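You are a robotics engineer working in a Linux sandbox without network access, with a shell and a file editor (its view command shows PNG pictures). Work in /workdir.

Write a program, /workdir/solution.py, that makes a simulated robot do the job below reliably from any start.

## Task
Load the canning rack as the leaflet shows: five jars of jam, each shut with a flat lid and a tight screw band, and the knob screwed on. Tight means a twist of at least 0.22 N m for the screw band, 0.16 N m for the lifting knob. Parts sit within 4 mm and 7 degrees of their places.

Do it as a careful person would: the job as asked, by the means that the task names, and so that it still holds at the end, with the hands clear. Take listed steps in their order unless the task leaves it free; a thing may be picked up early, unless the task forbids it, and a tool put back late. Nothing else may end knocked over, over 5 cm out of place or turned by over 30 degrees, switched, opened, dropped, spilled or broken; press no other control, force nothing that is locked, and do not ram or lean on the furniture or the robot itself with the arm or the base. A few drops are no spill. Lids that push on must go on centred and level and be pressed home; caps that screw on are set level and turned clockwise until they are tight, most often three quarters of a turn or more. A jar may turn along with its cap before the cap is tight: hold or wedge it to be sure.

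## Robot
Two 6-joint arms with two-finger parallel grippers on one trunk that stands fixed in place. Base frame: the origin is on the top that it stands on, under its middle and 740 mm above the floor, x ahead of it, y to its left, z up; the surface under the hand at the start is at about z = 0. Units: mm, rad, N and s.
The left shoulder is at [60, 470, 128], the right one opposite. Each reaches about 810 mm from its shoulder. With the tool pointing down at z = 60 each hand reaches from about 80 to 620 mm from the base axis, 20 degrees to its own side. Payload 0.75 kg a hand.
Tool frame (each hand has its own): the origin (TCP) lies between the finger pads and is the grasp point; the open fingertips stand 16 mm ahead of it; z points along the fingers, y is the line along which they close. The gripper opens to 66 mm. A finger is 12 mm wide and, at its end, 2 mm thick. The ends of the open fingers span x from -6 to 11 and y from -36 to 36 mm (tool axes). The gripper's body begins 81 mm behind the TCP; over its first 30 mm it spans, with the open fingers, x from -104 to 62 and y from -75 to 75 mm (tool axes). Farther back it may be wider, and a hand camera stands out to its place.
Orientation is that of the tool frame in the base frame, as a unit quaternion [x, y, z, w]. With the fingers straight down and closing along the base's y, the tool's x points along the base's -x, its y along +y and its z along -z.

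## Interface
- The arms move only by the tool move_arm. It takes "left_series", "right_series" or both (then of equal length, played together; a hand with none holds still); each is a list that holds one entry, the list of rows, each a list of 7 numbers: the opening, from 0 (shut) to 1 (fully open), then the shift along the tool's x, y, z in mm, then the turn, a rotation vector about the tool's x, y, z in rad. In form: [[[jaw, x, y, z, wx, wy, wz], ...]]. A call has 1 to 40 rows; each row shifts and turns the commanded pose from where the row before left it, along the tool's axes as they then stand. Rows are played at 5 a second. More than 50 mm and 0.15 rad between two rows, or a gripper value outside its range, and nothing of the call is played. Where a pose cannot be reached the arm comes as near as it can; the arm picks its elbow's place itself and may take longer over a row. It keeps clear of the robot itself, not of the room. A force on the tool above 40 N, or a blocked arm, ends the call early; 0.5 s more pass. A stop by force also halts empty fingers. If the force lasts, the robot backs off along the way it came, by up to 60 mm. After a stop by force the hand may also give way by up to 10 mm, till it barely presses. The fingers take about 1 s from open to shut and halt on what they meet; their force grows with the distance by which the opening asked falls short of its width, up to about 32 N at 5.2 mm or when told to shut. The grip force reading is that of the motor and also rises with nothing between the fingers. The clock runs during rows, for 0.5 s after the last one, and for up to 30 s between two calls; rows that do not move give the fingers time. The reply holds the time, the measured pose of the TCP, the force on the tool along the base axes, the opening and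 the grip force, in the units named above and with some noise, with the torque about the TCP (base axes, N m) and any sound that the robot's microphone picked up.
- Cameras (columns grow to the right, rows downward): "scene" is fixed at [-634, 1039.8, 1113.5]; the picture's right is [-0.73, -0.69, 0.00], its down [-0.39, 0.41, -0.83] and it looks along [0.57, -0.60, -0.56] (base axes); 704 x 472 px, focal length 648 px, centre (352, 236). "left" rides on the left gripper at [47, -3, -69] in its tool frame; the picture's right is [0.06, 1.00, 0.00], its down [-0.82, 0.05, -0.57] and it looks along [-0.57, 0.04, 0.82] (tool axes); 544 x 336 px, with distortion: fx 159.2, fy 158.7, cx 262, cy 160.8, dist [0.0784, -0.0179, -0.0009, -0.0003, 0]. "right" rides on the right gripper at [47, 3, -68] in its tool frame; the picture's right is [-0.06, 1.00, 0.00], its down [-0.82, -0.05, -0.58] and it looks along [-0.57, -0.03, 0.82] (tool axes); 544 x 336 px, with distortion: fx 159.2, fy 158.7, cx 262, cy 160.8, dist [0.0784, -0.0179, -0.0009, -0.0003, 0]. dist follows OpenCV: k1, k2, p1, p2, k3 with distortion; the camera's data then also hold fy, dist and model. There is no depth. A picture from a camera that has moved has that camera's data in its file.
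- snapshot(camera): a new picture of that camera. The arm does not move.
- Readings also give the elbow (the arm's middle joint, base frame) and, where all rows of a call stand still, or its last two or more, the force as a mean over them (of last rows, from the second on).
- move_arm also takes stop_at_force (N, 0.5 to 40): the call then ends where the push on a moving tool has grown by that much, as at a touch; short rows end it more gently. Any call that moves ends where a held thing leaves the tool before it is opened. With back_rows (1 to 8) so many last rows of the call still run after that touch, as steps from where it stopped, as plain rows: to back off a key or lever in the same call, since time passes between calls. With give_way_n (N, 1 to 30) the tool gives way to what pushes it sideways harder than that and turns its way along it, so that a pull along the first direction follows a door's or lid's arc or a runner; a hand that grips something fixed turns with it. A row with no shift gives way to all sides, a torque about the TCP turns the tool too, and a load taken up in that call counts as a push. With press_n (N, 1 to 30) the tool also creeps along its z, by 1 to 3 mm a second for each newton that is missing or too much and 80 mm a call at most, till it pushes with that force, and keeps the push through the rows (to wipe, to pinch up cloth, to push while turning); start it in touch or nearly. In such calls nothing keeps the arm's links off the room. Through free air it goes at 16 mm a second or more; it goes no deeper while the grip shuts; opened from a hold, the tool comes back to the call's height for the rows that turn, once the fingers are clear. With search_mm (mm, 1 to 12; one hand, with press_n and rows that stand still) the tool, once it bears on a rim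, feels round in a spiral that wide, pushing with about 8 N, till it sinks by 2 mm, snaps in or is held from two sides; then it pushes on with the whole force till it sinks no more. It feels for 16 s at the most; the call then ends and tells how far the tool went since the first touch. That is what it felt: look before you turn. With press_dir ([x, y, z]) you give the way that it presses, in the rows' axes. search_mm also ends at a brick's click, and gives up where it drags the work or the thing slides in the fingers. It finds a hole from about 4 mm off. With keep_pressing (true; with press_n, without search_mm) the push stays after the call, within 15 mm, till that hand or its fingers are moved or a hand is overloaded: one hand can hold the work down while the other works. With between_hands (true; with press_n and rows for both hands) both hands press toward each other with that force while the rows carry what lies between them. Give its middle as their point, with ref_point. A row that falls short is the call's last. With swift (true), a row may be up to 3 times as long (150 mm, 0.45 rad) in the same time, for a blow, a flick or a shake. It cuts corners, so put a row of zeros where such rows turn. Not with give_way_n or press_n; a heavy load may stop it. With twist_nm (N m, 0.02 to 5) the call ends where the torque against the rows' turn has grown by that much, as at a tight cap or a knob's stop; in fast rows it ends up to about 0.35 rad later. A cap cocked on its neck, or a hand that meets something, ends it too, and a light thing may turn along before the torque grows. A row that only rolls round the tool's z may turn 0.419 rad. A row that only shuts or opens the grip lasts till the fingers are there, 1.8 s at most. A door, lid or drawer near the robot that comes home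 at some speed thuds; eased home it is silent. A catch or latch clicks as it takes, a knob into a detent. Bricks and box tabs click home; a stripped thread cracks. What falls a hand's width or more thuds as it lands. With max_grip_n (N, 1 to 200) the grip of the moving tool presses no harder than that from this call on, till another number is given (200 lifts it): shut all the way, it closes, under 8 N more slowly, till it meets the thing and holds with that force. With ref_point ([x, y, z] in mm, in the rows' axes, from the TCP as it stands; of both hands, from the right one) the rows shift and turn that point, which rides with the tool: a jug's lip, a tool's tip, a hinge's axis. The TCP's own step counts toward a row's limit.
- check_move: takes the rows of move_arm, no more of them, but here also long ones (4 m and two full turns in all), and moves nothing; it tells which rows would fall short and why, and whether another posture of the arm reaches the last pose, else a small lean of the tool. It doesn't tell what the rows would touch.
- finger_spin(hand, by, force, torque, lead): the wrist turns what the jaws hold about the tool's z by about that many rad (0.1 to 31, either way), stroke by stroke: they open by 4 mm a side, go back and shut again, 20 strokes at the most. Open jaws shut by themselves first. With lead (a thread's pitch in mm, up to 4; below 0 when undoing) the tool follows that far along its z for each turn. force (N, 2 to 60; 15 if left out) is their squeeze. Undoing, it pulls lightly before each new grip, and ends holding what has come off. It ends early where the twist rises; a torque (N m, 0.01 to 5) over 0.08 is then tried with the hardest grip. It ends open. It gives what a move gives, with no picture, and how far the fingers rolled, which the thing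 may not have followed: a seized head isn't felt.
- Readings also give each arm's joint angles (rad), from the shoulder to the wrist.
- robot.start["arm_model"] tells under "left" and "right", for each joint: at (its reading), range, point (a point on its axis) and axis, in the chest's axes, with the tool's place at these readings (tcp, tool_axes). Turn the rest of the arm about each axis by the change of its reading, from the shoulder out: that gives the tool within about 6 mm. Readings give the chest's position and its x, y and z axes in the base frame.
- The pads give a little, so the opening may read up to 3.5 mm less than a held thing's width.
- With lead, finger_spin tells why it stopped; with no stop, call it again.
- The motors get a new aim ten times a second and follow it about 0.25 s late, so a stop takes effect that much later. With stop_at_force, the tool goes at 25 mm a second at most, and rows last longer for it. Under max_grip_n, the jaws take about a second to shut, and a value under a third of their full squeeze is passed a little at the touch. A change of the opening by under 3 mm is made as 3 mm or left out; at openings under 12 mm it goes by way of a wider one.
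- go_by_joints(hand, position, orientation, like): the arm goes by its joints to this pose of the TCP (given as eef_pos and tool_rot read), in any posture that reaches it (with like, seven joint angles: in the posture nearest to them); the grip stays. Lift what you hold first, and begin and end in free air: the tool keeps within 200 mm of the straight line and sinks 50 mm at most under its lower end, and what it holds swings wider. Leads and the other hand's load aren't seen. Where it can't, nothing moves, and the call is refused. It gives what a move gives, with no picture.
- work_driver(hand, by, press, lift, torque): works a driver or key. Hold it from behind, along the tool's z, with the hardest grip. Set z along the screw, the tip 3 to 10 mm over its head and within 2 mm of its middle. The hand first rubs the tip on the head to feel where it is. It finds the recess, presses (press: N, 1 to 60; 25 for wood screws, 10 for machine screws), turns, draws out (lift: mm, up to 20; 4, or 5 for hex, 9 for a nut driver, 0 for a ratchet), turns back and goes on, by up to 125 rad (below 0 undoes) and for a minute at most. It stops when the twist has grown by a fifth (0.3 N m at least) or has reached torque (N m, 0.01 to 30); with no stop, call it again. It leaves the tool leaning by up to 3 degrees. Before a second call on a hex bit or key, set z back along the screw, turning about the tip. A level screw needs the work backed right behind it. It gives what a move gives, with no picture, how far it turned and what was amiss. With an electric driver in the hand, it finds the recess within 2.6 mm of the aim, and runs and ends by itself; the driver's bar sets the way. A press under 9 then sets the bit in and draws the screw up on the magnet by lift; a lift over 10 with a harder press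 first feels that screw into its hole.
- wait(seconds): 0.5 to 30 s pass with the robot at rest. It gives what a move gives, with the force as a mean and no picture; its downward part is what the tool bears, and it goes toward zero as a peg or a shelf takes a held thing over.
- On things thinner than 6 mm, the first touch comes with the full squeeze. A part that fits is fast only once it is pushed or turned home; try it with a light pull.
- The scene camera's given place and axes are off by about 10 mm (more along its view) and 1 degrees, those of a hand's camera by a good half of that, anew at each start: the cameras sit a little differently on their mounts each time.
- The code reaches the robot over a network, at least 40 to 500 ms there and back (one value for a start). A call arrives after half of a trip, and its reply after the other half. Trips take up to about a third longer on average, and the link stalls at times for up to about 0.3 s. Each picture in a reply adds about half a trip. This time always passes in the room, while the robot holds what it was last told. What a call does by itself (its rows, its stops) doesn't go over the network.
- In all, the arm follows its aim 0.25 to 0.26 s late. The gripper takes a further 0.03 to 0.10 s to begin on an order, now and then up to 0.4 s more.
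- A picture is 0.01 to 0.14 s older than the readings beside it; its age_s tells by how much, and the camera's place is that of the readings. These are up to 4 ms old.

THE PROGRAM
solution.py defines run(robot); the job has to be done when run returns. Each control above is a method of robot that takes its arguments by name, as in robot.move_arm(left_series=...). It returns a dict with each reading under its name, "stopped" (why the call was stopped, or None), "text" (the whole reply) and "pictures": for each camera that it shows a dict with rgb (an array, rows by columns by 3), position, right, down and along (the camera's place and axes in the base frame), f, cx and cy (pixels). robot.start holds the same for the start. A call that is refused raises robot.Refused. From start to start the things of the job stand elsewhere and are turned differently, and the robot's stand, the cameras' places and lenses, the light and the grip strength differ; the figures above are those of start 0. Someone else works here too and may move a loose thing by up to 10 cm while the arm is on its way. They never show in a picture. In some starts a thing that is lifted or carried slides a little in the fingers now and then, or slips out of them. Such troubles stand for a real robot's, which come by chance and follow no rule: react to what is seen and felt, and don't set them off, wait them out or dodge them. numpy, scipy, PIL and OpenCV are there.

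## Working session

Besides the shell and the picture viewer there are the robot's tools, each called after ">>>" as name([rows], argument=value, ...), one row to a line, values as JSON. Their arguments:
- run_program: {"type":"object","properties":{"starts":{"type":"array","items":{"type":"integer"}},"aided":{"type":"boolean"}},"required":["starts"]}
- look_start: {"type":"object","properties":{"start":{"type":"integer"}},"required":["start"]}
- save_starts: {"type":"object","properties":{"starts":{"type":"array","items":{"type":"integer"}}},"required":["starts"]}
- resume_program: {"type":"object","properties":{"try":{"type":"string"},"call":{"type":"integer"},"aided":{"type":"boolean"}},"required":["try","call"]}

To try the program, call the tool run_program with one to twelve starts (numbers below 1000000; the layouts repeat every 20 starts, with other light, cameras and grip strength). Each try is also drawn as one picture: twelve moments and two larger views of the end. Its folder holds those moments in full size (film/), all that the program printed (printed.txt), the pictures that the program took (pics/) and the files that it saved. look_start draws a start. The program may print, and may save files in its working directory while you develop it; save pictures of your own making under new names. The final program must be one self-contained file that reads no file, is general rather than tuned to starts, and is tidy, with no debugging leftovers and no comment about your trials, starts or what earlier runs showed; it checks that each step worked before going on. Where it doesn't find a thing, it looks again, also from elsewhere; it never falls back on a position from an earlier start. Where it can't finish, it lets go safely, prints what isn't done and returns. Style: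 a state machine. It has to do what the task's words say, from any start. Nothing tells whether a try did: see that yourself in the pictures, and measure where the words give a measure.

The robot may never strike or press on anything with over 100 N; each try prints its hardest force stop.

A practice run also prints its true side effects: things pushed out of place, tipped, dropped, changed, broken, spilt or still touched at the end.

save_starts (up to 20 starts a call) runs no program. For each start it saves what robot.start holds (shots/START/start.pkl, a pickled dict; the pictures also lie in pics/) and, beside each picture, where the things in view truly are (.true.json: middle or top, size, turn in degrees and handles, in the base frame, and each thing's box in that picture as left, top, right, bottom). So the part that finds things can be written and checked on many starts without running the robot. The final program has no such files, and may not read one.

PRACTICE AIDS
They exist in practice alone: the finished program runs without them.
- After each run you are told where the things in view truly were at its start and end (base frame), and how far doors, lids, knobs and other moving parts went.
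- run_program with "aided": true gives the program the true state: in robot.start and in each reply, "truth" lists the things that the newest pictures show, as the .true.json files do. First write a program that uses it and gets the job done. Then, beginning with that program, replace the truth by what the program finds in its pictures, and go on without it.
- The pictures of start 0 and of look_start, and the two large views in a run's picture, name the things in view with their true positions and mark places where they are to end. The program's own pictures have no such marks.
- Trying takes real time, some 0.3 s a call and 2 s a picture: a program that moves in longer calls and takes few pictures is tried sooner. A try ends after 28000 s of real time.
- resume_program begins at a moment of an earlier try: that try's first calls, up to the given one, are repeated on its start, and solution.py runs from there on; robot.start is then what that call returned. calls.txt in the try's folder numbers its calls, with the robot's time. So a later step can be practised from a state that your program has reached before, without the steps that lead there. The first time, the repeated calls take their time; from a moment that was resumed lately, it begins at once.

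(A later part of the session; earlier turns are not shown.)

```bash
cd /workdir/dev; python3 release.py lid ../runs/017_start{62,63,71,74} | awk '{ if ($NF<52) print }' | cut -c1-140; python3 release.py band ../runs/017_start{62,63,71,74} | cut -c1-140; grep -c badly ../runs/017_start*/printed.txt; for s in 62 63 71 74; do awk '/^\[/{p=($2=="place"&&$3=="band"); if(p) printf "\n%s",$1} p&&/down/{gsub(/\[/," "); gsub(/\]/," "); printf " | %s: %s %s %s",$2,$3,$4,$5}' ../runs/017_start$s/printed.txt; done
```

```text
tart62 243 jar [ 194. -103.   39.] [-1.  1. 40.] t2 | [-2.  0. 37.] t3 | [-1.  1. 33.] t0 | [-1.  1. 33.] t0 dhand [-0.6  0.1 -0.1] w 48.9
tart62 267 jar [264. -62.  39.] [ 0.  2. 37.] t2 | [ 1. -2. 36.] t2 | [-1.  0. 33.] t0 | [-1.  0. 33.] t0 dhand [0.9 0.7 0. ] w 48.9
tart62 290 jar [131. -50.  39.] [ 0.  1. 42.] t1 | [ 0.  0. 38.] t1 | [-1. -1. 33.] t0 | [-1. -1. 33.] t0 dhand [ 0.4  0.6 -0.7] w 48.8
tart62 313 jar [245.  17.  39.] [-1.  0. 39.] t1 | [ 0. -1. 38.] t1 | [ 0.  1. 33.] t0 | [ 0.  1. 33.] t0 dhand [ 0.2 -0.4  0.3] w 48.8
tart62 336 jar [163.  24.  39.] [ 0.  0. 39.] t2 | [ 2.  1. 36.] t1 | [ 0.  1. 33.] t0 | [ 0.  1. 33.] t0 dhand [ 0.   0.5 -0.2] w 49.0
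tart63 241 jar [ 205. -104.   39.] [ 0.  1. 44.] t3 | [ 0.  0. 39.] t3 | [ 0. -1. 33.] t0 | [ 0. -1. 33.] t0 dhand [ 0.2 -1.   0.4] w 48.8
tart63 263 jar [276. -61.  39.] [-1.  2. 39.] t2 | [ 0.  0. 35.] t2 | [-1. -1. 33.] t0 | [-1. -1. 33.] t0 dhand [ 0.8  1.3 -2.7] w 49.0
tart63 283 jar [144. -50.  39.] [ 0.  1. 40.] t1 | [ 1.  0. 36.] t1 | [ 1.  0. 33.] t0 | [ 1.  0. 33.] t0 dhand [ 0.   0.2 -0.2] w 48.8
tart63 302 jar [258.  19.  39.] [ 0.  1. 44.] t1 | [ 0.  1. 35.] t1 | [ 0.  1. 33.] t0 | [ 0.  1. 33.] t0 dhand [0.3 0.1 0.1] w 48.8
tart63 327 jar [177.  27.  39.] [-1.  1. 36.] t1 | [ 1.  0. 33.] t1 | [ 0.  0. 33.] t0 | [ 0.  0. 33.] t0 dhand [0.8 0.5 0.1] w 48.8
tart71 240 jar [ 209. -105.   39.] [-1.  1. 39.] t2 | [ 0. -1. 36.] t2 | [ 0. -1. 33.] t0 | [ 0. -1. 33.] t0 dhand [-0.2 -0.1  0.1] w 49.0
tart71 263 jar [280. -62.  39.] [-1.  1. 39.] t2 | [ 0. -1. 38.] t2 | [ 0.  0. 33.] t0 | [ 0.  0. 33.] t0 dhand [ 0.6 -0.9  2. ] w 48.6
tart71 287 jar [147. -50.  39.] [-1.  0. 40.] t1 | [ 0. -1. 39.] t1 | [-1.  0. 33.] t0 | [-1.  0. 33.] t0 dhand [ 0.   0.3 -0.3] w 48.6
tart71 311 jar [261.  18.  39.] [ 0.  1. 37.] t1 | [ 0.  1. 36.] t1 | [-1. -1. 33.] t0 | [-1. -1. 33.] t0 dhand [-0.2  0.1  0.4] w 49.0
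tart71 334 jar [180.  23.  39.] [-1.  0. 41.] t0 | [ 0.  0. 36.] t0 | [ 0.  0. 33.] t0 | [ 0.  0. 33.] t0 dhand [-0.1  0.4  0.1] w 48.6
tart74 237 jar [ 196. -121.   39.] [ 0. -1. 37.] t2 | [ 2.  0. 34.] t1 | [ 2.  1. 33.] t0 | [ 2.  1. 33.] t0 dhand [ 0.   0.  -0.5] w 48.8
tart74 261 jar [266. -79.  39.] [-1.  1. 41.] t1 | [-1.  1. 36.] t1 | [ 0. -1. 33.] t0 | [ 0. -1. 33.] t0 dhand [-0.8  1.  -0.2] w 49.0
tart74 284 jar [133. -70.  39.] [ 0.  2. 39.] t1 | [ 0.  1. 37.] t1 | [ 0.  1. 33.] t0 | [ 0.  1. 33.] t0 dhand [ 0.2 -0.4  0.1] w 48.8
tart74 306 jar [245.   1.  39.] [ 1.  1. 37.] t2 | [ 0.  0. 35.] t3 | [ 1.  0. 33.] t0 | [ 1.  0. 33.] t0 dhand [-0.1  0.  -0.1] w 48.8
tart74 330 jar [164.   5.  39.] [-2.  2. 37.] t0 | [ 1.  0. 37.] t1 | [ 0.  0. 33.] t0 | [ 0.  0. 33.] t0 dhand [ 0.8 -1.4  0.3] w 48.8
tart62 393 jar [ 194. -103.   39.] [ 0.  0. 36.] t1 | [ 0.  0. 35.] t1 | [ 0.  0. 35.] t0 | [ 0.  0. 35.] t0 dhand [0.5 0.8 0.1] w 55.2
tart62 437 jar [264. -62.  39.] [-1.  1. 40.] t1 | [-1.  0. 35.] t1 | [ 0.  0. 35.] t0 | [ 0.  0. 35.] t0 dhand [ 0.6 -1.4  1.6] w 55.8
tart62 461 jar [131. -51.  39.] [ 0.  1. 37.] t1 | [ 0.  1. 35.] t1 | [ 0.  1. 35.] t0 | [ 0.  1. 35.] t0 dhand [ 0.9 -0.1  1.3] w 56.0
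tart62 488 jar [244.  17.  39.] [ 2. -1. 39.] t2 | [ 0.  0. 35.] t0 | [ 0.  1. 35.] t0 | [ 0.  1. 35.] t0 dhand [0.3 0.5 0. ] w 55.9
tart62 516 jar [164.  24.  39.] [-1.  0. 39.] t1 | [ 0.  0. 35.] t0 | [ 0.  0. 35.] t0 | [ 0.  0. 35.] t0 dhand [ 0.1 -0.1  0. ] w 55.6
tart63 353 jar [ 204. -104.   39.] [ 0.  0. 38.] t1 | [ 0.  0. 35.] t0 | [ 0.  0. 35.] t0 | [ 0.  0. 35.] t0 dhand [-0.3  0.4 -0.1] w 55.5
tart63 384 jar [276. -61.  39.] [ 0.  0. 35.] t0 | [ 0.  0. 35.] t0 | [ 0.  0. 35.] t0 | [ 0.  0. 35.] t0 dhand [-0.4  0.9 -0.1] w 55.5
tart63 412 jar [145. -50.  39.] [-1.  0. 38.] t1 | [-1.  1. 35.] t1 | [ 0.  0. 35.] t0 | [ 0.  0. 35.] t0 dhand [-0.2  0.5 -0.5] w 55.1
tart63 439 jar [258.  19.  39.] [ 0.  1. 38.] t1 | [ 0.  0. 35.] t0 | [ 0.  0. 35.] t0 | [ 0.  0. 35.] t0 dhand [0.2 0.4 0.2] w 55.8
tart63 466 jar [177.  27.  39.] [ 0.  1. 38.] t0 | [ 0.  0. 35.] t0 | [ 0.  0. 35.] t0 | [ 0.  0. 35.] t0 dhand [0.6 0.8 0.2] w 55.5
tart71 366 jar [ 209. -105.   39.] [ 0.  1. 37.] t2 | [ 1.  0. 36.] t1 | [-1.  0. 35.] t0 | [-1.  0. 35.] t0 dhand [-0.3 -0.7  3. ] w 55.0
tart71 396 jar [280. -61.  39.] [ 0. -1. 38.] t1 | [ 0. -1. 36.] t1 | [-1.  0. 35.] t0 | [-1.  0. 35.] t0 dhand [-1.   0.7 -0.6] w 55.7
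tart71 424 jar [146. -50.  39.] [-1.  1. 39.] t0 | [ 0.  0. 35.] t0 | [ 0. -1. 35.] t0 | [ 0. -1. 35.] t0 dhand [-0.8 -0.9  3.5] w 55.7
tart71 450 jar [260.  18.  39.] [ 0.  0. 38.] t1 | [ 0.  0. 35.] t1 | [ 0.  0. 35.] t0 | [ 0.  0. 35.] t0 dhand [0.  0.9 0.1] w 55.0
tart71 475 jar [180.  23.  39.] [ 0.  0. 38.] t1 | [ 0.  0. 36.] t1 | [ 0.  0. 35.] t0 | [ 0.  0. 35.] t0 dhand [0.  0.3 0. ] w 55.2
tart74 368 jar [ 196. -120.   40.] [ 1.  0. 37.] t2 | [ 0.  0. 35.] t1 | [ 0.  0. 34.] t0 | [ 0.  0. 34.] t0 dhand [-0.4  0.5 -0.3] w 55.2
tart74 409 jar [266. -79.  39.] [ 1.  1. 39.] t2 | [ 1.  0. 36.] t1 | [ 0.  0. 35.] t0 | [ 0.  0. 35.] t0 dhand [-0.1  0.  -0.1] w 55.0
tart74 436 jar [133. -69.  39.] [ 0.  1. 37.] t1 | [ 0. -1. 36.] t2 | [ 0. -1. 35.] t0 | [ 0. -1. 35.] t0 dhand [-0.4  0.8 -0.7] w 55.0
tart74 461 jar [246.   2.  39.] [ 0.  0. 36.] t1 | [ 0.  0. 35.] t0 | [ 0.  0. 35.] t0 | [ 0.  0. 35.] t0 dhand [ 0.1 -0.1 -0.1] w 55.2
tart74 485 jar [163.   5.  39.] [ 0.  1. 38.] t1 | [ 0.  1. 36.] t1 | [ 0.  1. 35.] t0 | [ 0.  1. 35.] t0 dhand [-0.7  0.3  0.2] w 55.0
../runs/017_start1001/printed.txt:0
../runs/017_start1005/printed.txt:0
../runs/017_start62/printed.txt:3
../runs/017_start63/printed.txt:0
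../runs/017_start67/printed.txt:0
../runs/017_start71/printed.txt:0
../runs/017_start74/printed.txt:0

[350]
[385] | 5.5: -0.08 -0.01 4.83 | 2.0: 0.45 -0.84 0.74 | -1.5: 0.69 -1.02 0.54
[407] | 5.5: -0.2 -0.65 6.96 | 2.0: -0.6 -0.03 4.64 | 5.5: -1.09 1.17 5.98 | 2.0: 0.59 0.11 4.93 | 5.5: 0.97 -0.84 8.1 | 5.5: 0.84 -0.58 6.7 | 2.0: 0.44 0.1 4.05 | -1.5: 0.24 -0.69 -0.12
[453] | 5.5: -0.22 -0.02 5. | 2.0: -0.32 0.03 1.29 | -1.5: -0.23 -0.43 0.06
[477] | 5.5: 0.67 0.53 5.58 | 2.0: 1.15 -1.24 3.46 | -1.5: -0.36 -0.52 -0.29
[506] | 5.5: 0.74 0.39 6.76 | 2.0: -0.8 -0.13 3.66 | -1.5: 0.54 -0.45 -0.01
[343] | 5.5: -0.85 0.45 3.34 | 2.0: -0.86 0.12 2.62 | -1.5: -0.83 -0.18 -0.26
[369] | 5.5: -0.29 -1.61 8.7 | 5.5: -0. 0.05 4.19 | 2.0: -0.92 0.11 0.05 | -1.5: -0.68 -0.38 0.04
[400] | 5.5: 0.31 1.55 6.5 | 2.0: -0.39 -0.21 2.91 | -1.5: 0.39 0.31 0.33
[428] | 5.5: -0.03 -0.43 5.1 | 2.0: 0.17 -0.08 2.89 | -1.5: 0.3 -0.51 0.01
[455] | 5.5: 0.15 0.64 4.95 | 2.0: -0.02 0.71 2.14 | -1.5: 0.17 0.07 -0.5
[348] | 5.5: -0.88 -0.69 7.16 | 2.0: 0.17 -0.22 5.23 | 5.5: -1.1 1.86 5.03 | 2.0: -0.49 0.88 1.29 | -1.5: 0.34 0.64 0.03
[379] | 5.5: 1.08 -1.92 9.21 | 5.5: 0.17 -0.18 5.81 | 2.0: 0.6 -0.78 2.38 | -1.5: 0.28 -0.63 0.77
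[412] | 5.5: 0.44 -0.98 7.22 | 2.0: -1.31 0.61 3.62 | -1.5: -0.84 0.01 -0.62
[439] | 5.5: 0.03 0.25 6.45 | 2.0: -0.14 0.14 2.45 | -1.5: 0.06 0.04 -0.42
[464] | 5.5: -0.42 -0.43 4.85 | 2.0: 0.27 -0.25 2.46 | -1.5: 0.87 -0.8 0.56
[343] | 5.5: -0.4 0.29 8.91 | 5.5: -0.64 -1. 8.73 | 5.5: -0.04 -0.36 5.82 | 2.0: 0.6 0.1 3.6 | -1.5: -0.28 0.24 0.85
[384] | 5.5: -0.03 -0.87 6.82 | 2.0: 0.12 -0.77 6.36 | 5.5: -1.24 0.33 7.29 | 2.0: 0.89 -0.38 6.06 | 5.5: -0.12 -0.08 6.45 | 2.0: -0.19 0.06 2.99 | -1.5: -0.39 -0.66 -0.33
[425] | 5.5: -0.22 -0.58 5.77 | 2.0: 0.08 0.39 1.68 | -1.5: 0.14 -0.72 0.26
[452] | 5.5: -0.88 -0.83 3.52 | 2.0: 0.1 0.86 0.89 | -1.5: -0.08 0.69 0.65
[474] | 5.5: 0.93 0.89 6.41 | 2.0: -0.12 0.36 2.54 | -1.5: -0.03 0.14 -0.12
```

```bash
cd /workdir; ls; wc -l dev/p[0-9]_*.py
```

```text
dev
pics
runs
shots
solution.py
start0
v
  110 dev/p1_base.py
  236 dev/p2_arm.py
  271 dev/p3_view.py
  149 dev/p4_things.py
  160 dev/p5_hand.py
  618 dev/p6_job.py
 1544 total
```

```bash
cd /workdir; cat dev/p1_base.py dev/p2_arm.py
```

```text
from collections import Counter, namedtuple
from copy import copy
from functools import cached_property

import cv2
import numpy as np
from scipy import ndimage
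from scipy.optimize import least_squares
from scipy.spatial import cKDTree
from scipy.spatial.transform import Rotation

# ---------------------------------------------------------------- geometry (mm, rad)

UP = np.array([0.0, 0.0, 1.0])


def unit(v):
    v = np.asarray(v, float)
    return v / (np.linalg.norm(v, axis=-1, keepdims=True) + 1e-12)


def rot(v):
    """The rotation matrix of a rotation vector."""
    return cv2.Rodrigues(np.asarray(v, float).reshape(3, 1))[0]


def rotvec(m):
    return Rotation.from_matrix(m).as_rotvec()


def frame(rotation=None, origin=(0.0, 0.0, 0.0)):
    pose = np.eye(4)
    if rotation is not None:
        pose[:3, :3] = rotation
    pose[:3, 3] = origin
    return pose


def inv(pose):
    return frame(pose[:3, :3].T, -pose[:3, :3].T @ pose[:3, 3])


def apply(pose, points):
    return np.asarray(points, float) @ pose[:3, :3].T + pose[:3, 3]


def shifted(pose, by):
    return frame(pose[:3, :3], pose[:3, 3] + by)


def raised(pose, by):
    return shifted(pose, UP * by)


def nudged(pose, x):
    """The pose shifted by x[:3] and turned about its own origin by x[3:], in the outer axes."""
    return frame(rot(x[3:]) @ pose[:3, :3], pose[:3, 3] + x[:3])


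def difference(pose, other):
    """The x for which nudged(other, x) is pose."""
    return np.r_[pose[:3, 3] - other[:3, 3], rotvec(pose[:3, :3] @ other[:3, :3].T)]


def swing(a, b):
    """The shortest rotation that takes direction a to direction b."""
    a, b = unit(a), unit(b)
    axis = np.cross(a, b)
    return rot(unit(axis) * np.arctan2(np.linalg.norm(axis), a @ b))


def angle(a, b):
    return float(np.arccos(np.clip(unit(a) @ unit(b), -1, 1)))


def apart(a, b):
    """The level distance between two poses."""
    return float(np.linalg.norm(a[:2, 3] - b[:2, 3]))


def upright(pose):
    return frame(swing(pose[:3, 2], UP) @ pose[:3, :3], pose[:3, 3])


def wrap(a):
    return (a + np.pi) % (2 * np.pi) - np.pi


def heading_of(v):
    return float(np.arctan2(v[1], v[0]))


def level(a):
    """The level unit vector of a heading."""
    return np.array([np.cos(a), np.sin(a), 0.0])


def hand_axes(heading, lean=0.0):
    """Tool axes with the fingers down, the camera facing the heading and the fingers leant toward it."""
    return rot(UP * heading) @ rot([0, -lean, 0]) @ np.diag([-1.0, 1.0, -1.0])


def reaching(axes, point, place):
    """The tool's pose with these axes that has its own point at the place."""
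    return frame(axes, place - axes @ point)


class Trouble(Exception):
    """A step did not work."""

# ---------------------------------------------------------------- the arms

JOINTS = [0, 1, 3, 4, 5, 6]
FULL_OPENING = 66.0
WEIGHTS = np.array([1, 1, 1, 200, 200, 200.0])
TRUST = np.array([0.004, 0.004, 0.004, 0.55, 0.55, 0.55])  # of the tool's readings, against those of the joints
STIFFNESS = np.array([43, 265, 227, 10.4, 37, 10.4])  # of the joints, N m per rad
FINE = [1, 3, 4]  # the shoulder, and the two joints that swing the fingers
ELBOW_ROOM = 45.0  # how far out beside its shoulder an elbow may go; there may be a wall


class Arm:
    """One arm. Poses are true ones: the joint readings plus offsets that the pictures give."""

    def __init__(self, robot, side):
        self.robot, self.side = robot, side
        model = robot.start["arm_model"][side]
        chest = np.array(robot.start["chest position"])
        self.rest = np.array(model["at"])[JOINTS]
        self.limits = np.array(model["range"])[JOINTS]
        self.pivots = np.array(model["point"])[JOINTS] + chest
        self.axes = unit(np.array(model["axis"])[JOINTS])
        self.tool = frame(rot(rotvec(np.array(model["tool_axes"]).T)), np.array(model["tcp"]) + chest)
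        self.shoulder = self.pivots[1]
        self.roll_sign = np.sign(self.axes[5] @ self.tool[:3, 2])
        self.offsets = np.zeros(6)
        self.jaw = 1.0
        self.read(robot.start)
        self.aim = self.q + self.lag(self.q).mean(0)

    # ---- kinematics

    def forward(self, q):
        """The tool's pose and Jacobian at these joint angles."""
        turn, shift = np.eye(3), np.zeros(3)
        axes, pivots = np.empty((6, 3)), np.empty((6, 3))
        for j in range(6):
            axes[j], pivots[j] = turn @ self.axes[j], turn @ self.pivots[j] + shift
            turn = turn @ rot(self.axes[j] * (q[j] - self.rest[j]))
            shift = pivots[j] - turn @ self.pivots[j]
        pose = frame(turn, shift) @ self.tool
        return pose, np.vstack([np.cross(axes, pose[:3, 3] - pivots).T, axes.T])

    def solve(self, pose, q):
        """The joint angles near q that give the pose, or None."""
        q = np.array(q, float)
        for _ in range(30):
            now, jacobian = self.forward(q)
            error = difference(pose, now) * WEIGHTS
            if np.linalg.norm(error) < 0.01:
                return q
            jacobian = jacobian * WEIGHTS[:, None]
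            step = np.linalg.solve(jacobian.T @ jacobian + 4 * np.eye(6), jacobian.T @ error)
            q += step * min(1.0, 0.4 / (np.abs(step).max() + 1e-9))
        return None

    def wrist(self, pose):
        """The wrist's place, from the shoulder."""
        return pose[:3, 3] - 200 * pose[:3, 2] - self.shoulder

    def elbow(self, q):
        """The elbow's place, from the shoulder."""
        return rot(self.axes[0] * (q[0] - self.rest[0])) @ rot(self.axes[1] * (q[1] - self.rest[1])) @ (self.pivots[2] - self.shoulder)

    def allows(self, q, margin):
        return q is not None and bool((np.abs(q - self.offsets - self.limits.mean(1)) < np.ptp(self.limits, axis=1) / 2 - margin).all())

    def posture(self, pose, bend=1):
        """The elbow-up joint angles for a pose, with the wrist bent down (1) or up (-1); None if out of easy reach."""
        wrist = self.wrist(pose)
        if np.linalg.norm(wrist) > 590 or np.hypot(*wrist[:2]) < 135:
            return None
        q = self.rest * [0, 1, 1, 0, 1, 0]
        q[0] = self.axes[0, 2] * wrap(heading_of(wrist) - heading_of(self.wrist(self.forward(q)[0])))
        q = self.solve(frame(hand_axes(heading_of(wrist)), self.shoulder + wrist - 200 * UP), q)
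        if q is None or (self.elbow(q)[0] < 0 and self.elbow(q)[1] * np.sign(self.shoulder[1]) > ELBOW_ROOM):
            return None
        hanging, jacobian = self.forward(q)
        forearm = jacobian[3:, 3]
        was, now = unit(np.cross(forearm, hanging[:3, 2])), bend * unit(np.cross(forearm, pose[:3, 2]))
        q[3] += np.arctan2(np.cross(was, now) @ forearm, was @ now)
        q[4] = bend * angle(forearm, pose[:3, 2])
        q[5] = wrap(q[5] + self.roll_sign * difference(pose, self.forward(q)[0])[3:] @ pose[:3, 2])
        q = self.solve(pose, q)
        return q if self.allows(q, 0.08) else None

    def inched(self, q, point, place):
        """The joint angles that take a point of the tool to the place by the fine joints alone."""
        q = np.array(q)
        for _ in range(4):
            pose, jacobian = self.forward(q)
            slopes = jacobian[:3] + np.cross(jacobian[3:].T, pose[:3, :3] @ point).T
            q[FINE] += np.linalg.solve(slopes[:, FINE], place - apply(pose, point))
        return q

    def lag(self, q):
        """How far each joint's aim lies from the joint while it moves up (row 0) or down (row 1)."""
        far = np.hypot(*self.wrist(self.forward(q)[0])[:2]) - 238
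        return 1e-3 * np.array([[2.3, -0.7 - 0.018 * far, -1.0, 3.3, 4.3, 2.5],
                                [-2.3, -14.0 - 0.081 * far, -16.0, -3.3, -3.5, -2.5]])

    # ---- readings

    def read(self, reply):
        self.reply = reply
        q = np.array(reply[self.side + "_joint angles"])[JOINTS]
        told = frame(Rotation.from_quat(reply[self.side + "_tool_rot"]).as_matrix(), reply[self.side + "_eef_pos"])
        pose, jacobian = self.forward(q)
        weighted = jacobian.T * TRUST ** 2
        self.q = q + np.linalg.solve(weighted @ jacobian + np.eye(6), weighted @ difference(told, pose))
        self.width = float(reply[self.side + "_width"])
        self.twist = float(-told[:3, 2] @ reply[self.side + "_moment"])

    @property
    def pose(self):
        return self.forward(self.q + self.offsets)[0]

    # ---- rows

    def still(self, count):
        return [[self.jaw, 0, 0, 0, 0, 0, 0]] * count

    def steer(self, aim):
        """The rows that take the joints' aim there."""
        start, rows = self.forward(self.aim)[0], []
        gap = difference(self.forward(aim)[0], start)
        count = int(max(1, np.ceil(np.linalg.norm(gap[:3]) / 49), np.ceil(np.linalg.norm(gap[3:]) / 0.148)))
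        for i in range(count):
            leg = inv(nudged(start, gap * i / count)) @ nudged(start, gap * (i + 1) / count)
            rows.append([self.jaw, *leg[:3, 3], *rotvec(leg[:3, :3])])
        self.aim = aim
        return rows

    def roll(self, by, step=0.4):
        """The rows that turn the last joint alone, clockwise for the hand."""
        count = int(np.ceil(abs(by) / step))
        self.aim = self.aim + [0, 0, 0, 0, 0, self.roll_sign * by]
        return [[self.jaw, 0, 0, 0, 0, 0, by / count]] * count

    def bear(self, weight):
        """The rows that make the tool, where it stands, press down with this force; 0 eases it."""
        yields = -self.forward(self.q + self.offsets)[1][2] * weight / 1000 / STIFFNESS
        up, down = self.lag(self.q)
        return self.steer(self.q + yields + (up + down) / 2 + np.clip(yields / 0.004, -1, 1) * (up - down) / 2)

    def play(self, rows, **options):
        """Plays the rows; tells whether the arm went all the way."""
        for first in range(0, len(rows), 40):
            series = [[[float(v) for v in row] for row in rows[first:first + 40]]]
            self.read(self.robot.move_arm(**{self.side + "_series": series}, **options))
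            if self.reply["stopped"]:
                break
        if self.reply["stopped"] or np.abs(self.aim - self.q).max() > 0.13:
            up, down = self.q + self.lag(self.q)
            self.aim = np.clip(self.q, down, up)
            return False
        return True

    def set_jaw(self, width, **options):
        self.jaw = float(np.clip(width / FULL_OPENING, 0, 1))
        self.play(self.still(3), **options)

    # ---- moves

    def track(self, poses, step):
        """Joint readings, one set a row, along straight lines through the poses."""
        q, here, track = self.q + self.offsets, self.pose, []
        for pose, stride in zip(poses, np.broadcast_to(step, len(poses))):
            gap = difference(pose, here)
            count = int(max(1, np.ceil(np.linalg.norm(gap[:3]) / stride), np.ceil(np.linalg.norm(gap[3:]) / 0.12)))
            for i in range(1, count + 1):
                q = self.solve(nudged(here, gap * i / count), q)
                if not self.allows(q, 0):
                    raise Trouble(f"the {self.side} arm can't reach {np.round(pose[:3, 3])}")
                track.append(q - self.offsets)
            here = pose
        return track

    def follow(self, track, free=True, settle=2):
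        """Through these joint readings, aiming each joint ahead by its sag and friction.

        In free air, what the joints then lag by corrects the aim, and a move that ends early is trouble.
        """
        rows, start, q, way = [], self.q, self.q, np.zeros(6)
        for goal in track:
            moves = np.abs(goal - q) > 5e-4
            way, q = np.where(moves, np.sign(goal - q), way), np.where(moves, goal, q)
            up, down = q + self.lag(q)
            rows += self.steer(np.where(way > 0, up, np.where(way < 0, down, np.clip(self.aim, down, up))))
        if not self.play(rows + self.still(settle)) and free:
            raise Trouble(f"the {self.side} arm stopped on its way: {self.reply['stopped'] or 'it fell short'}")
        if free and settle:
            up, down = self.q + self.lag(self.q)
            slid = (way != 0) & ((np.abs(self.q - start) > 8e-4) | ((q - self.q) * way > 0))
            self.aim = np.where(slid, self.aim + 0.85 * (np.where(way > 0, up, down) - self.aim), self.aim)

    def move(self, *poses, step=30.0, free=True, settle=2):
        """Along straight lines through the poses."""
        self.follow(self.track(poses, step), free, settle)

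    def inch(self, point, place, free=True):
        """Takes a point of the tool a short way down to the place. No big joint turns round, so friction spoils little."""
        start = apply(self.pose, point)
        shares = np.linspace(0, 1, int(np.linalg.norm(place - start) / 5) + 2)[1:]
        self.follow([self.inched(self.q + self.offsets, point, start + t * (place - start)) - self.offsets for t in shares], free)

    def travel(self, pose, step=45.0):
        """To a far pose in free air, by an even change of the joints at an even height."""
        goal = self.posture(pose)
        if goal is None:
            raise Trouble(f"the {self.side} arm can't reach {np.round(pose[:3, 3])}")
        start, low, high = self.q + self.offsets, self.pose[2, 3], pose[2, 3]
        way = [self.forward(start + (goal - start) * t)[0] for t in np.linspace(0, 1, 9)[1:]]
        for t, stop in zip(np.linspace(0, 1, 9)[1:], way):
            stop[2, 3] = low + (high - low) * t
        gaps = [difference(b, a) for a, b in zip([self.pose] + way, way)]
        size = max(max(np.linalg.norm(g[:3]) / step, np.linalg.norm(g[3:]) / 0.12) for g in gaps)
        self.move(*(way if size > 0.6 else way[1::2] if size > 0.25 else way[-1:]), step=step)

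    def swing_to(self, q):
        """By the joints to another posture, in free air."""
        aim = q - self.offsets + self.lag(q).mean(0)
        pose = self.forward(aim)[0]
        self.read(self.robot.go_by_joints(hand=self.side, position=pose[:3, 3].tolist(), like=np.insert(aim, 2, 0).tolist(),
                                          orientation=Rotation.from_matrix(pose[:3, :3]).as_quat().tolist()))
        self.aim = aim
        if np.abs(aim - self.q).max() > 0.13:
            self.aim = self.q
            raise Trouble(f"the {self.side} arm didn't get into its posture")

    def settle_at(self, pose, within=0.7, step=15.0):
        """Moves to the pose and takes out what is left of the error."""
        for _ in range(3):
            self.move(pose, step=step)
            if np.linalg.norm(difference(pose, self.pose) * [1, 1, 0.6, 60, 60, 30]) < within:
                break
```

```bash
cd /workdir; cat dev/p5_hand.py
```

```text
# ---------------------------------------------------------------- a hand with its camera

TALLEST = 100.0
OFFSET_SPREAD = np.radians([1.3, 0.5, 0.5, 3.0, 2.2, 2.5])


def box(*spans):
    return np.stack(np.meshgrid(*[np.linspace(a, b, int(np.ceil((b - a) / 12)) + 1) for a, b in spans]), -1).reshape(-1, 3)


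def gripper_points(width):
    """Points of the gripper in the tool frame: fingers, rail, bracket, camera and wrist."""
    fingers = [(x, side * (width / 2 + y), 16 - h) for h in range(0, 97, 6) for side in (1, -1)
               for x in np.linspace(max(-2.3 - 0.365 * h, -28), min(7.5 + 0.2 * h, 20), 3 + h // 16)
               for y in (0.1 * h, min(2 + 0.44 * h, 34))]
    return np.vstack([fingers, box((-28, 22), (-75, 75), (-108, -81)), box((-106, -20), (-25, 25), (-140, -94)),
                      box((30, 62), (-16, 16), (-88, -57)), box((-28, 28), (-35, 35), (-230, -108))])


class Hand(Arm):
    """An arm with its camera, and the pose in the tool frame of what it holds."""

    def __init__(self, robot, side):
        super().__init__(robot, side)
        self.nominal = inv(self.tool) @ camera_pose(robot.start["pictures"][side])
        self.mount = self.nominal
        self.kind = self.held = self.sureness = None

    def look(self):
        return View(self.robot.snapshot(camera=self.side)["pictures"][self.side], self.pose, self.mount, self.width)

    def bearing(self, point):
        return heading_of(point - self.shoulder)

    def within_reach(self, pose):
        """The pose, with the fingers leant from or toward the shoulder as far as the reach needs; or None."""
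        axis = np.cross(level(self.bearing(pose[:3, 3])), UP)
        for lean in (0, 0.06, -0.06, 0.12, -0.12, 0.2, -0.2, 0.3, -0.3, 0.4, -0.4, 0.5, -0.5, 0.65):
            leant = nudged(pose, np.r_[0, 0, 0, lean * axis])
            if self.posture(leant) is not None:
                return leant
        return None

    def above(self, pose, height):
        """The pose at this height, within reach."""
        high = self.within_reach(raised(pose, height - pose[2, 3]))
        if high is None:
            raise Trouble(f"the {self.side} arm can't get above {np.round(pose[:3, 3])}")
        return high

    def rise(self, height):
        if self.pose[2, 3] < height - 12:
            self.move(self.above(self.pose, height), settle=0)

    def fly(self, pose, height):
        """Up to the height, across, and down to the pose if that is lower."""
        self.rise(height)
        self.travel(self.above(pose, max(height, pose[2, 3])))
        if pose[2, 3] < height - 1:
            self.move(pose)

    def line_up(self, pose, point, height, axis=UP):
        """Brings the tool over the pose, so that one of its points stands this far up the axis from its place."""
        place = apply(pose, point)
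        goal = self.solve(pose, self.q + self.offsets)
        if goal is None:
            raise Trouble(f"the {self.side} arm can't reach {np.round(place)}")
        start = self.forward(self.inched(goal, point, place + (height + 10) * axis))[0]
        self.move(start, step=20)
        if apart(self.pose, start) > 3:
            self.move(start)
        for more in (4.5, 2.5, 1.2, 0):
            off = apply(self.pose, point) - place
            if off @ axis < height - 0.5 or (more < 4 and np.linalg.norm(np.cross(off, axis)) < 0.45):
                break
            self.inch(point, place + min(height + more, off @ axis - 0.8) * axis)
            print('      inch', apply(self.pose, point) - place - (height + more) * axis)  #dbg

    def lower(self, pose, point, entry, beyond):
        """Down to a pose whose last stretch is a fit, and a little beyond, pressing lightly; gives the height that is left."""
        self.line_up(pose, point, entry + 2.5)
        place = apply(pose, point)
        for height in np.linspace(entry, -beyond, int(np.clip((entry + beyond) / 3.4, 1, 3)) + 1)[1:]:
            self.inch(point, place + height * UP, free=False)
            left = apply(self.pose, point) - place
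            print('      down', '%.1f' % height, left, self.reply[self.side + '_contact_force'])  #dbg
            if left[2] > height + 2.2:
                break
        return left[2]

    def grip(self, width, force=200):
        """Shuts the fingers on a thing of this width."""
        self.set_jaw(0, max_grip_n=force)
        if not -6 < self.width - width < 3:
            raise Trouble(f"the {self.side} fingers shut to {self.width:.0f} mm on a thing of {width:.0f} mm")

    def take(self, kind, thing, force):
        """Shuts the fingers on the thing at this pose."""
        self.grip(kind.width, force)
        self.kind, self.held, self.sureness = kind, inv(self.pose) @ thing, 0.6
        self.held[1, 3] = 0

    def let_go(self):
        """Eases the arm and opens the fingers."""
        rows = self.bear(0) + self.still(1)
        self.jaw, self.kind = 1.0, None
        self.play(rows + self.still(3))

    def holds(self):
        return self.kind is not None and 0.45 * self.kind.width < self.width < self.kind.width + 5

    @property
    def carry_height(self):
        """The tool's height at which what it holds clears all that stands on the table."""
        return TALLEST + max(30.0, apply(self.held, -self.kind.height * UP)[2] + 18)

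    def check_hold(self, view):
        """Measures how the thing sits in the fingers and leaves it out of the view; tells whether it shows clearly."""
        if not self.holds():
            raise Trouble(f"the {self.kind.name} slipped out of the fingers")
        own = copy(view)
        own.tool = np.eye(4)
        down = -self.held[:3, 2] * min(1.0, self.kind.height / 40)
        held, quality = fit_thing(self.kind, [own], self.held, [1.5, 0.5, 1.5, 0.015, 0.06])
        if quality < 0.75:
            fits = [fit_thing(self.kind, [own], shifted(self.held, slide * down), [4, 0.5, 4, 0.03, 0.2]) for slide in (0, 8, 16)]
            better = max(fits, key=lambda f: f[1])
            held, quality = better if better[1] > quality + 0.1 else (held, quality)
        print('    held', held[:3, 3].round(1), held[:3, 2], '%.2f' % quality, 'was', self.held[:3, 3].round(1), self.held[:3, 2], self.width)  #dbg
        slid = np.linalg.norm(difference(held, self.held) * [1, 1, 0.7, 25, 25, 0]) > 2.5
        if quality > (0.6 if slid else self.sureness):
            self.held, self.sureness = held, quality
        view.hide(view.tool @ self.held, self.kind.width / 2 + 2, self.kind.height)
        return quality > 0.55


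def find_offsets(hands, sightings):
    """Sets the arms' joint offsets from (hand, joint readings, rack in the tool frame) of a rack at rest.

    Gives the rack's pose and the worst misfit in mm.
    """
    hand, q, seen = sightings[-1]
    rough = hand.forward(q)[0] @ seen
    start = frame(rot(UP * heading_of(rough[:3, 0])), rough[:3, 3] * [1, 1, 0])

    def rack(x):
        return nudged(start, np.r_[x[12:14], 0, 0, 0, x[14]])

    def misfit(x):
        offsets = dict(zip(hands, x[:12].reshape(2, 6)))
        return np.concatenate([difference(hand.forward(q + offsets[hand])[0] @ seen, rack(x)) * [1, 1, 1, 250, 250, 250]
                               for hand, q, seen in sightings])

    x = np.zeros(15)
    for scale in (20, 3, 0.5):
        x = fit(misfit, x, np.r_[OFFSET_SPREAD, OFFSET_SPREAD, 60, 60, 0.3], scale)
    for hand, offsets in zip(hands, x[:12].reshape(2, 6)):
        hand.offsets = offsets
    return rack(x), float(np.abs(misfit(x)).max())
```

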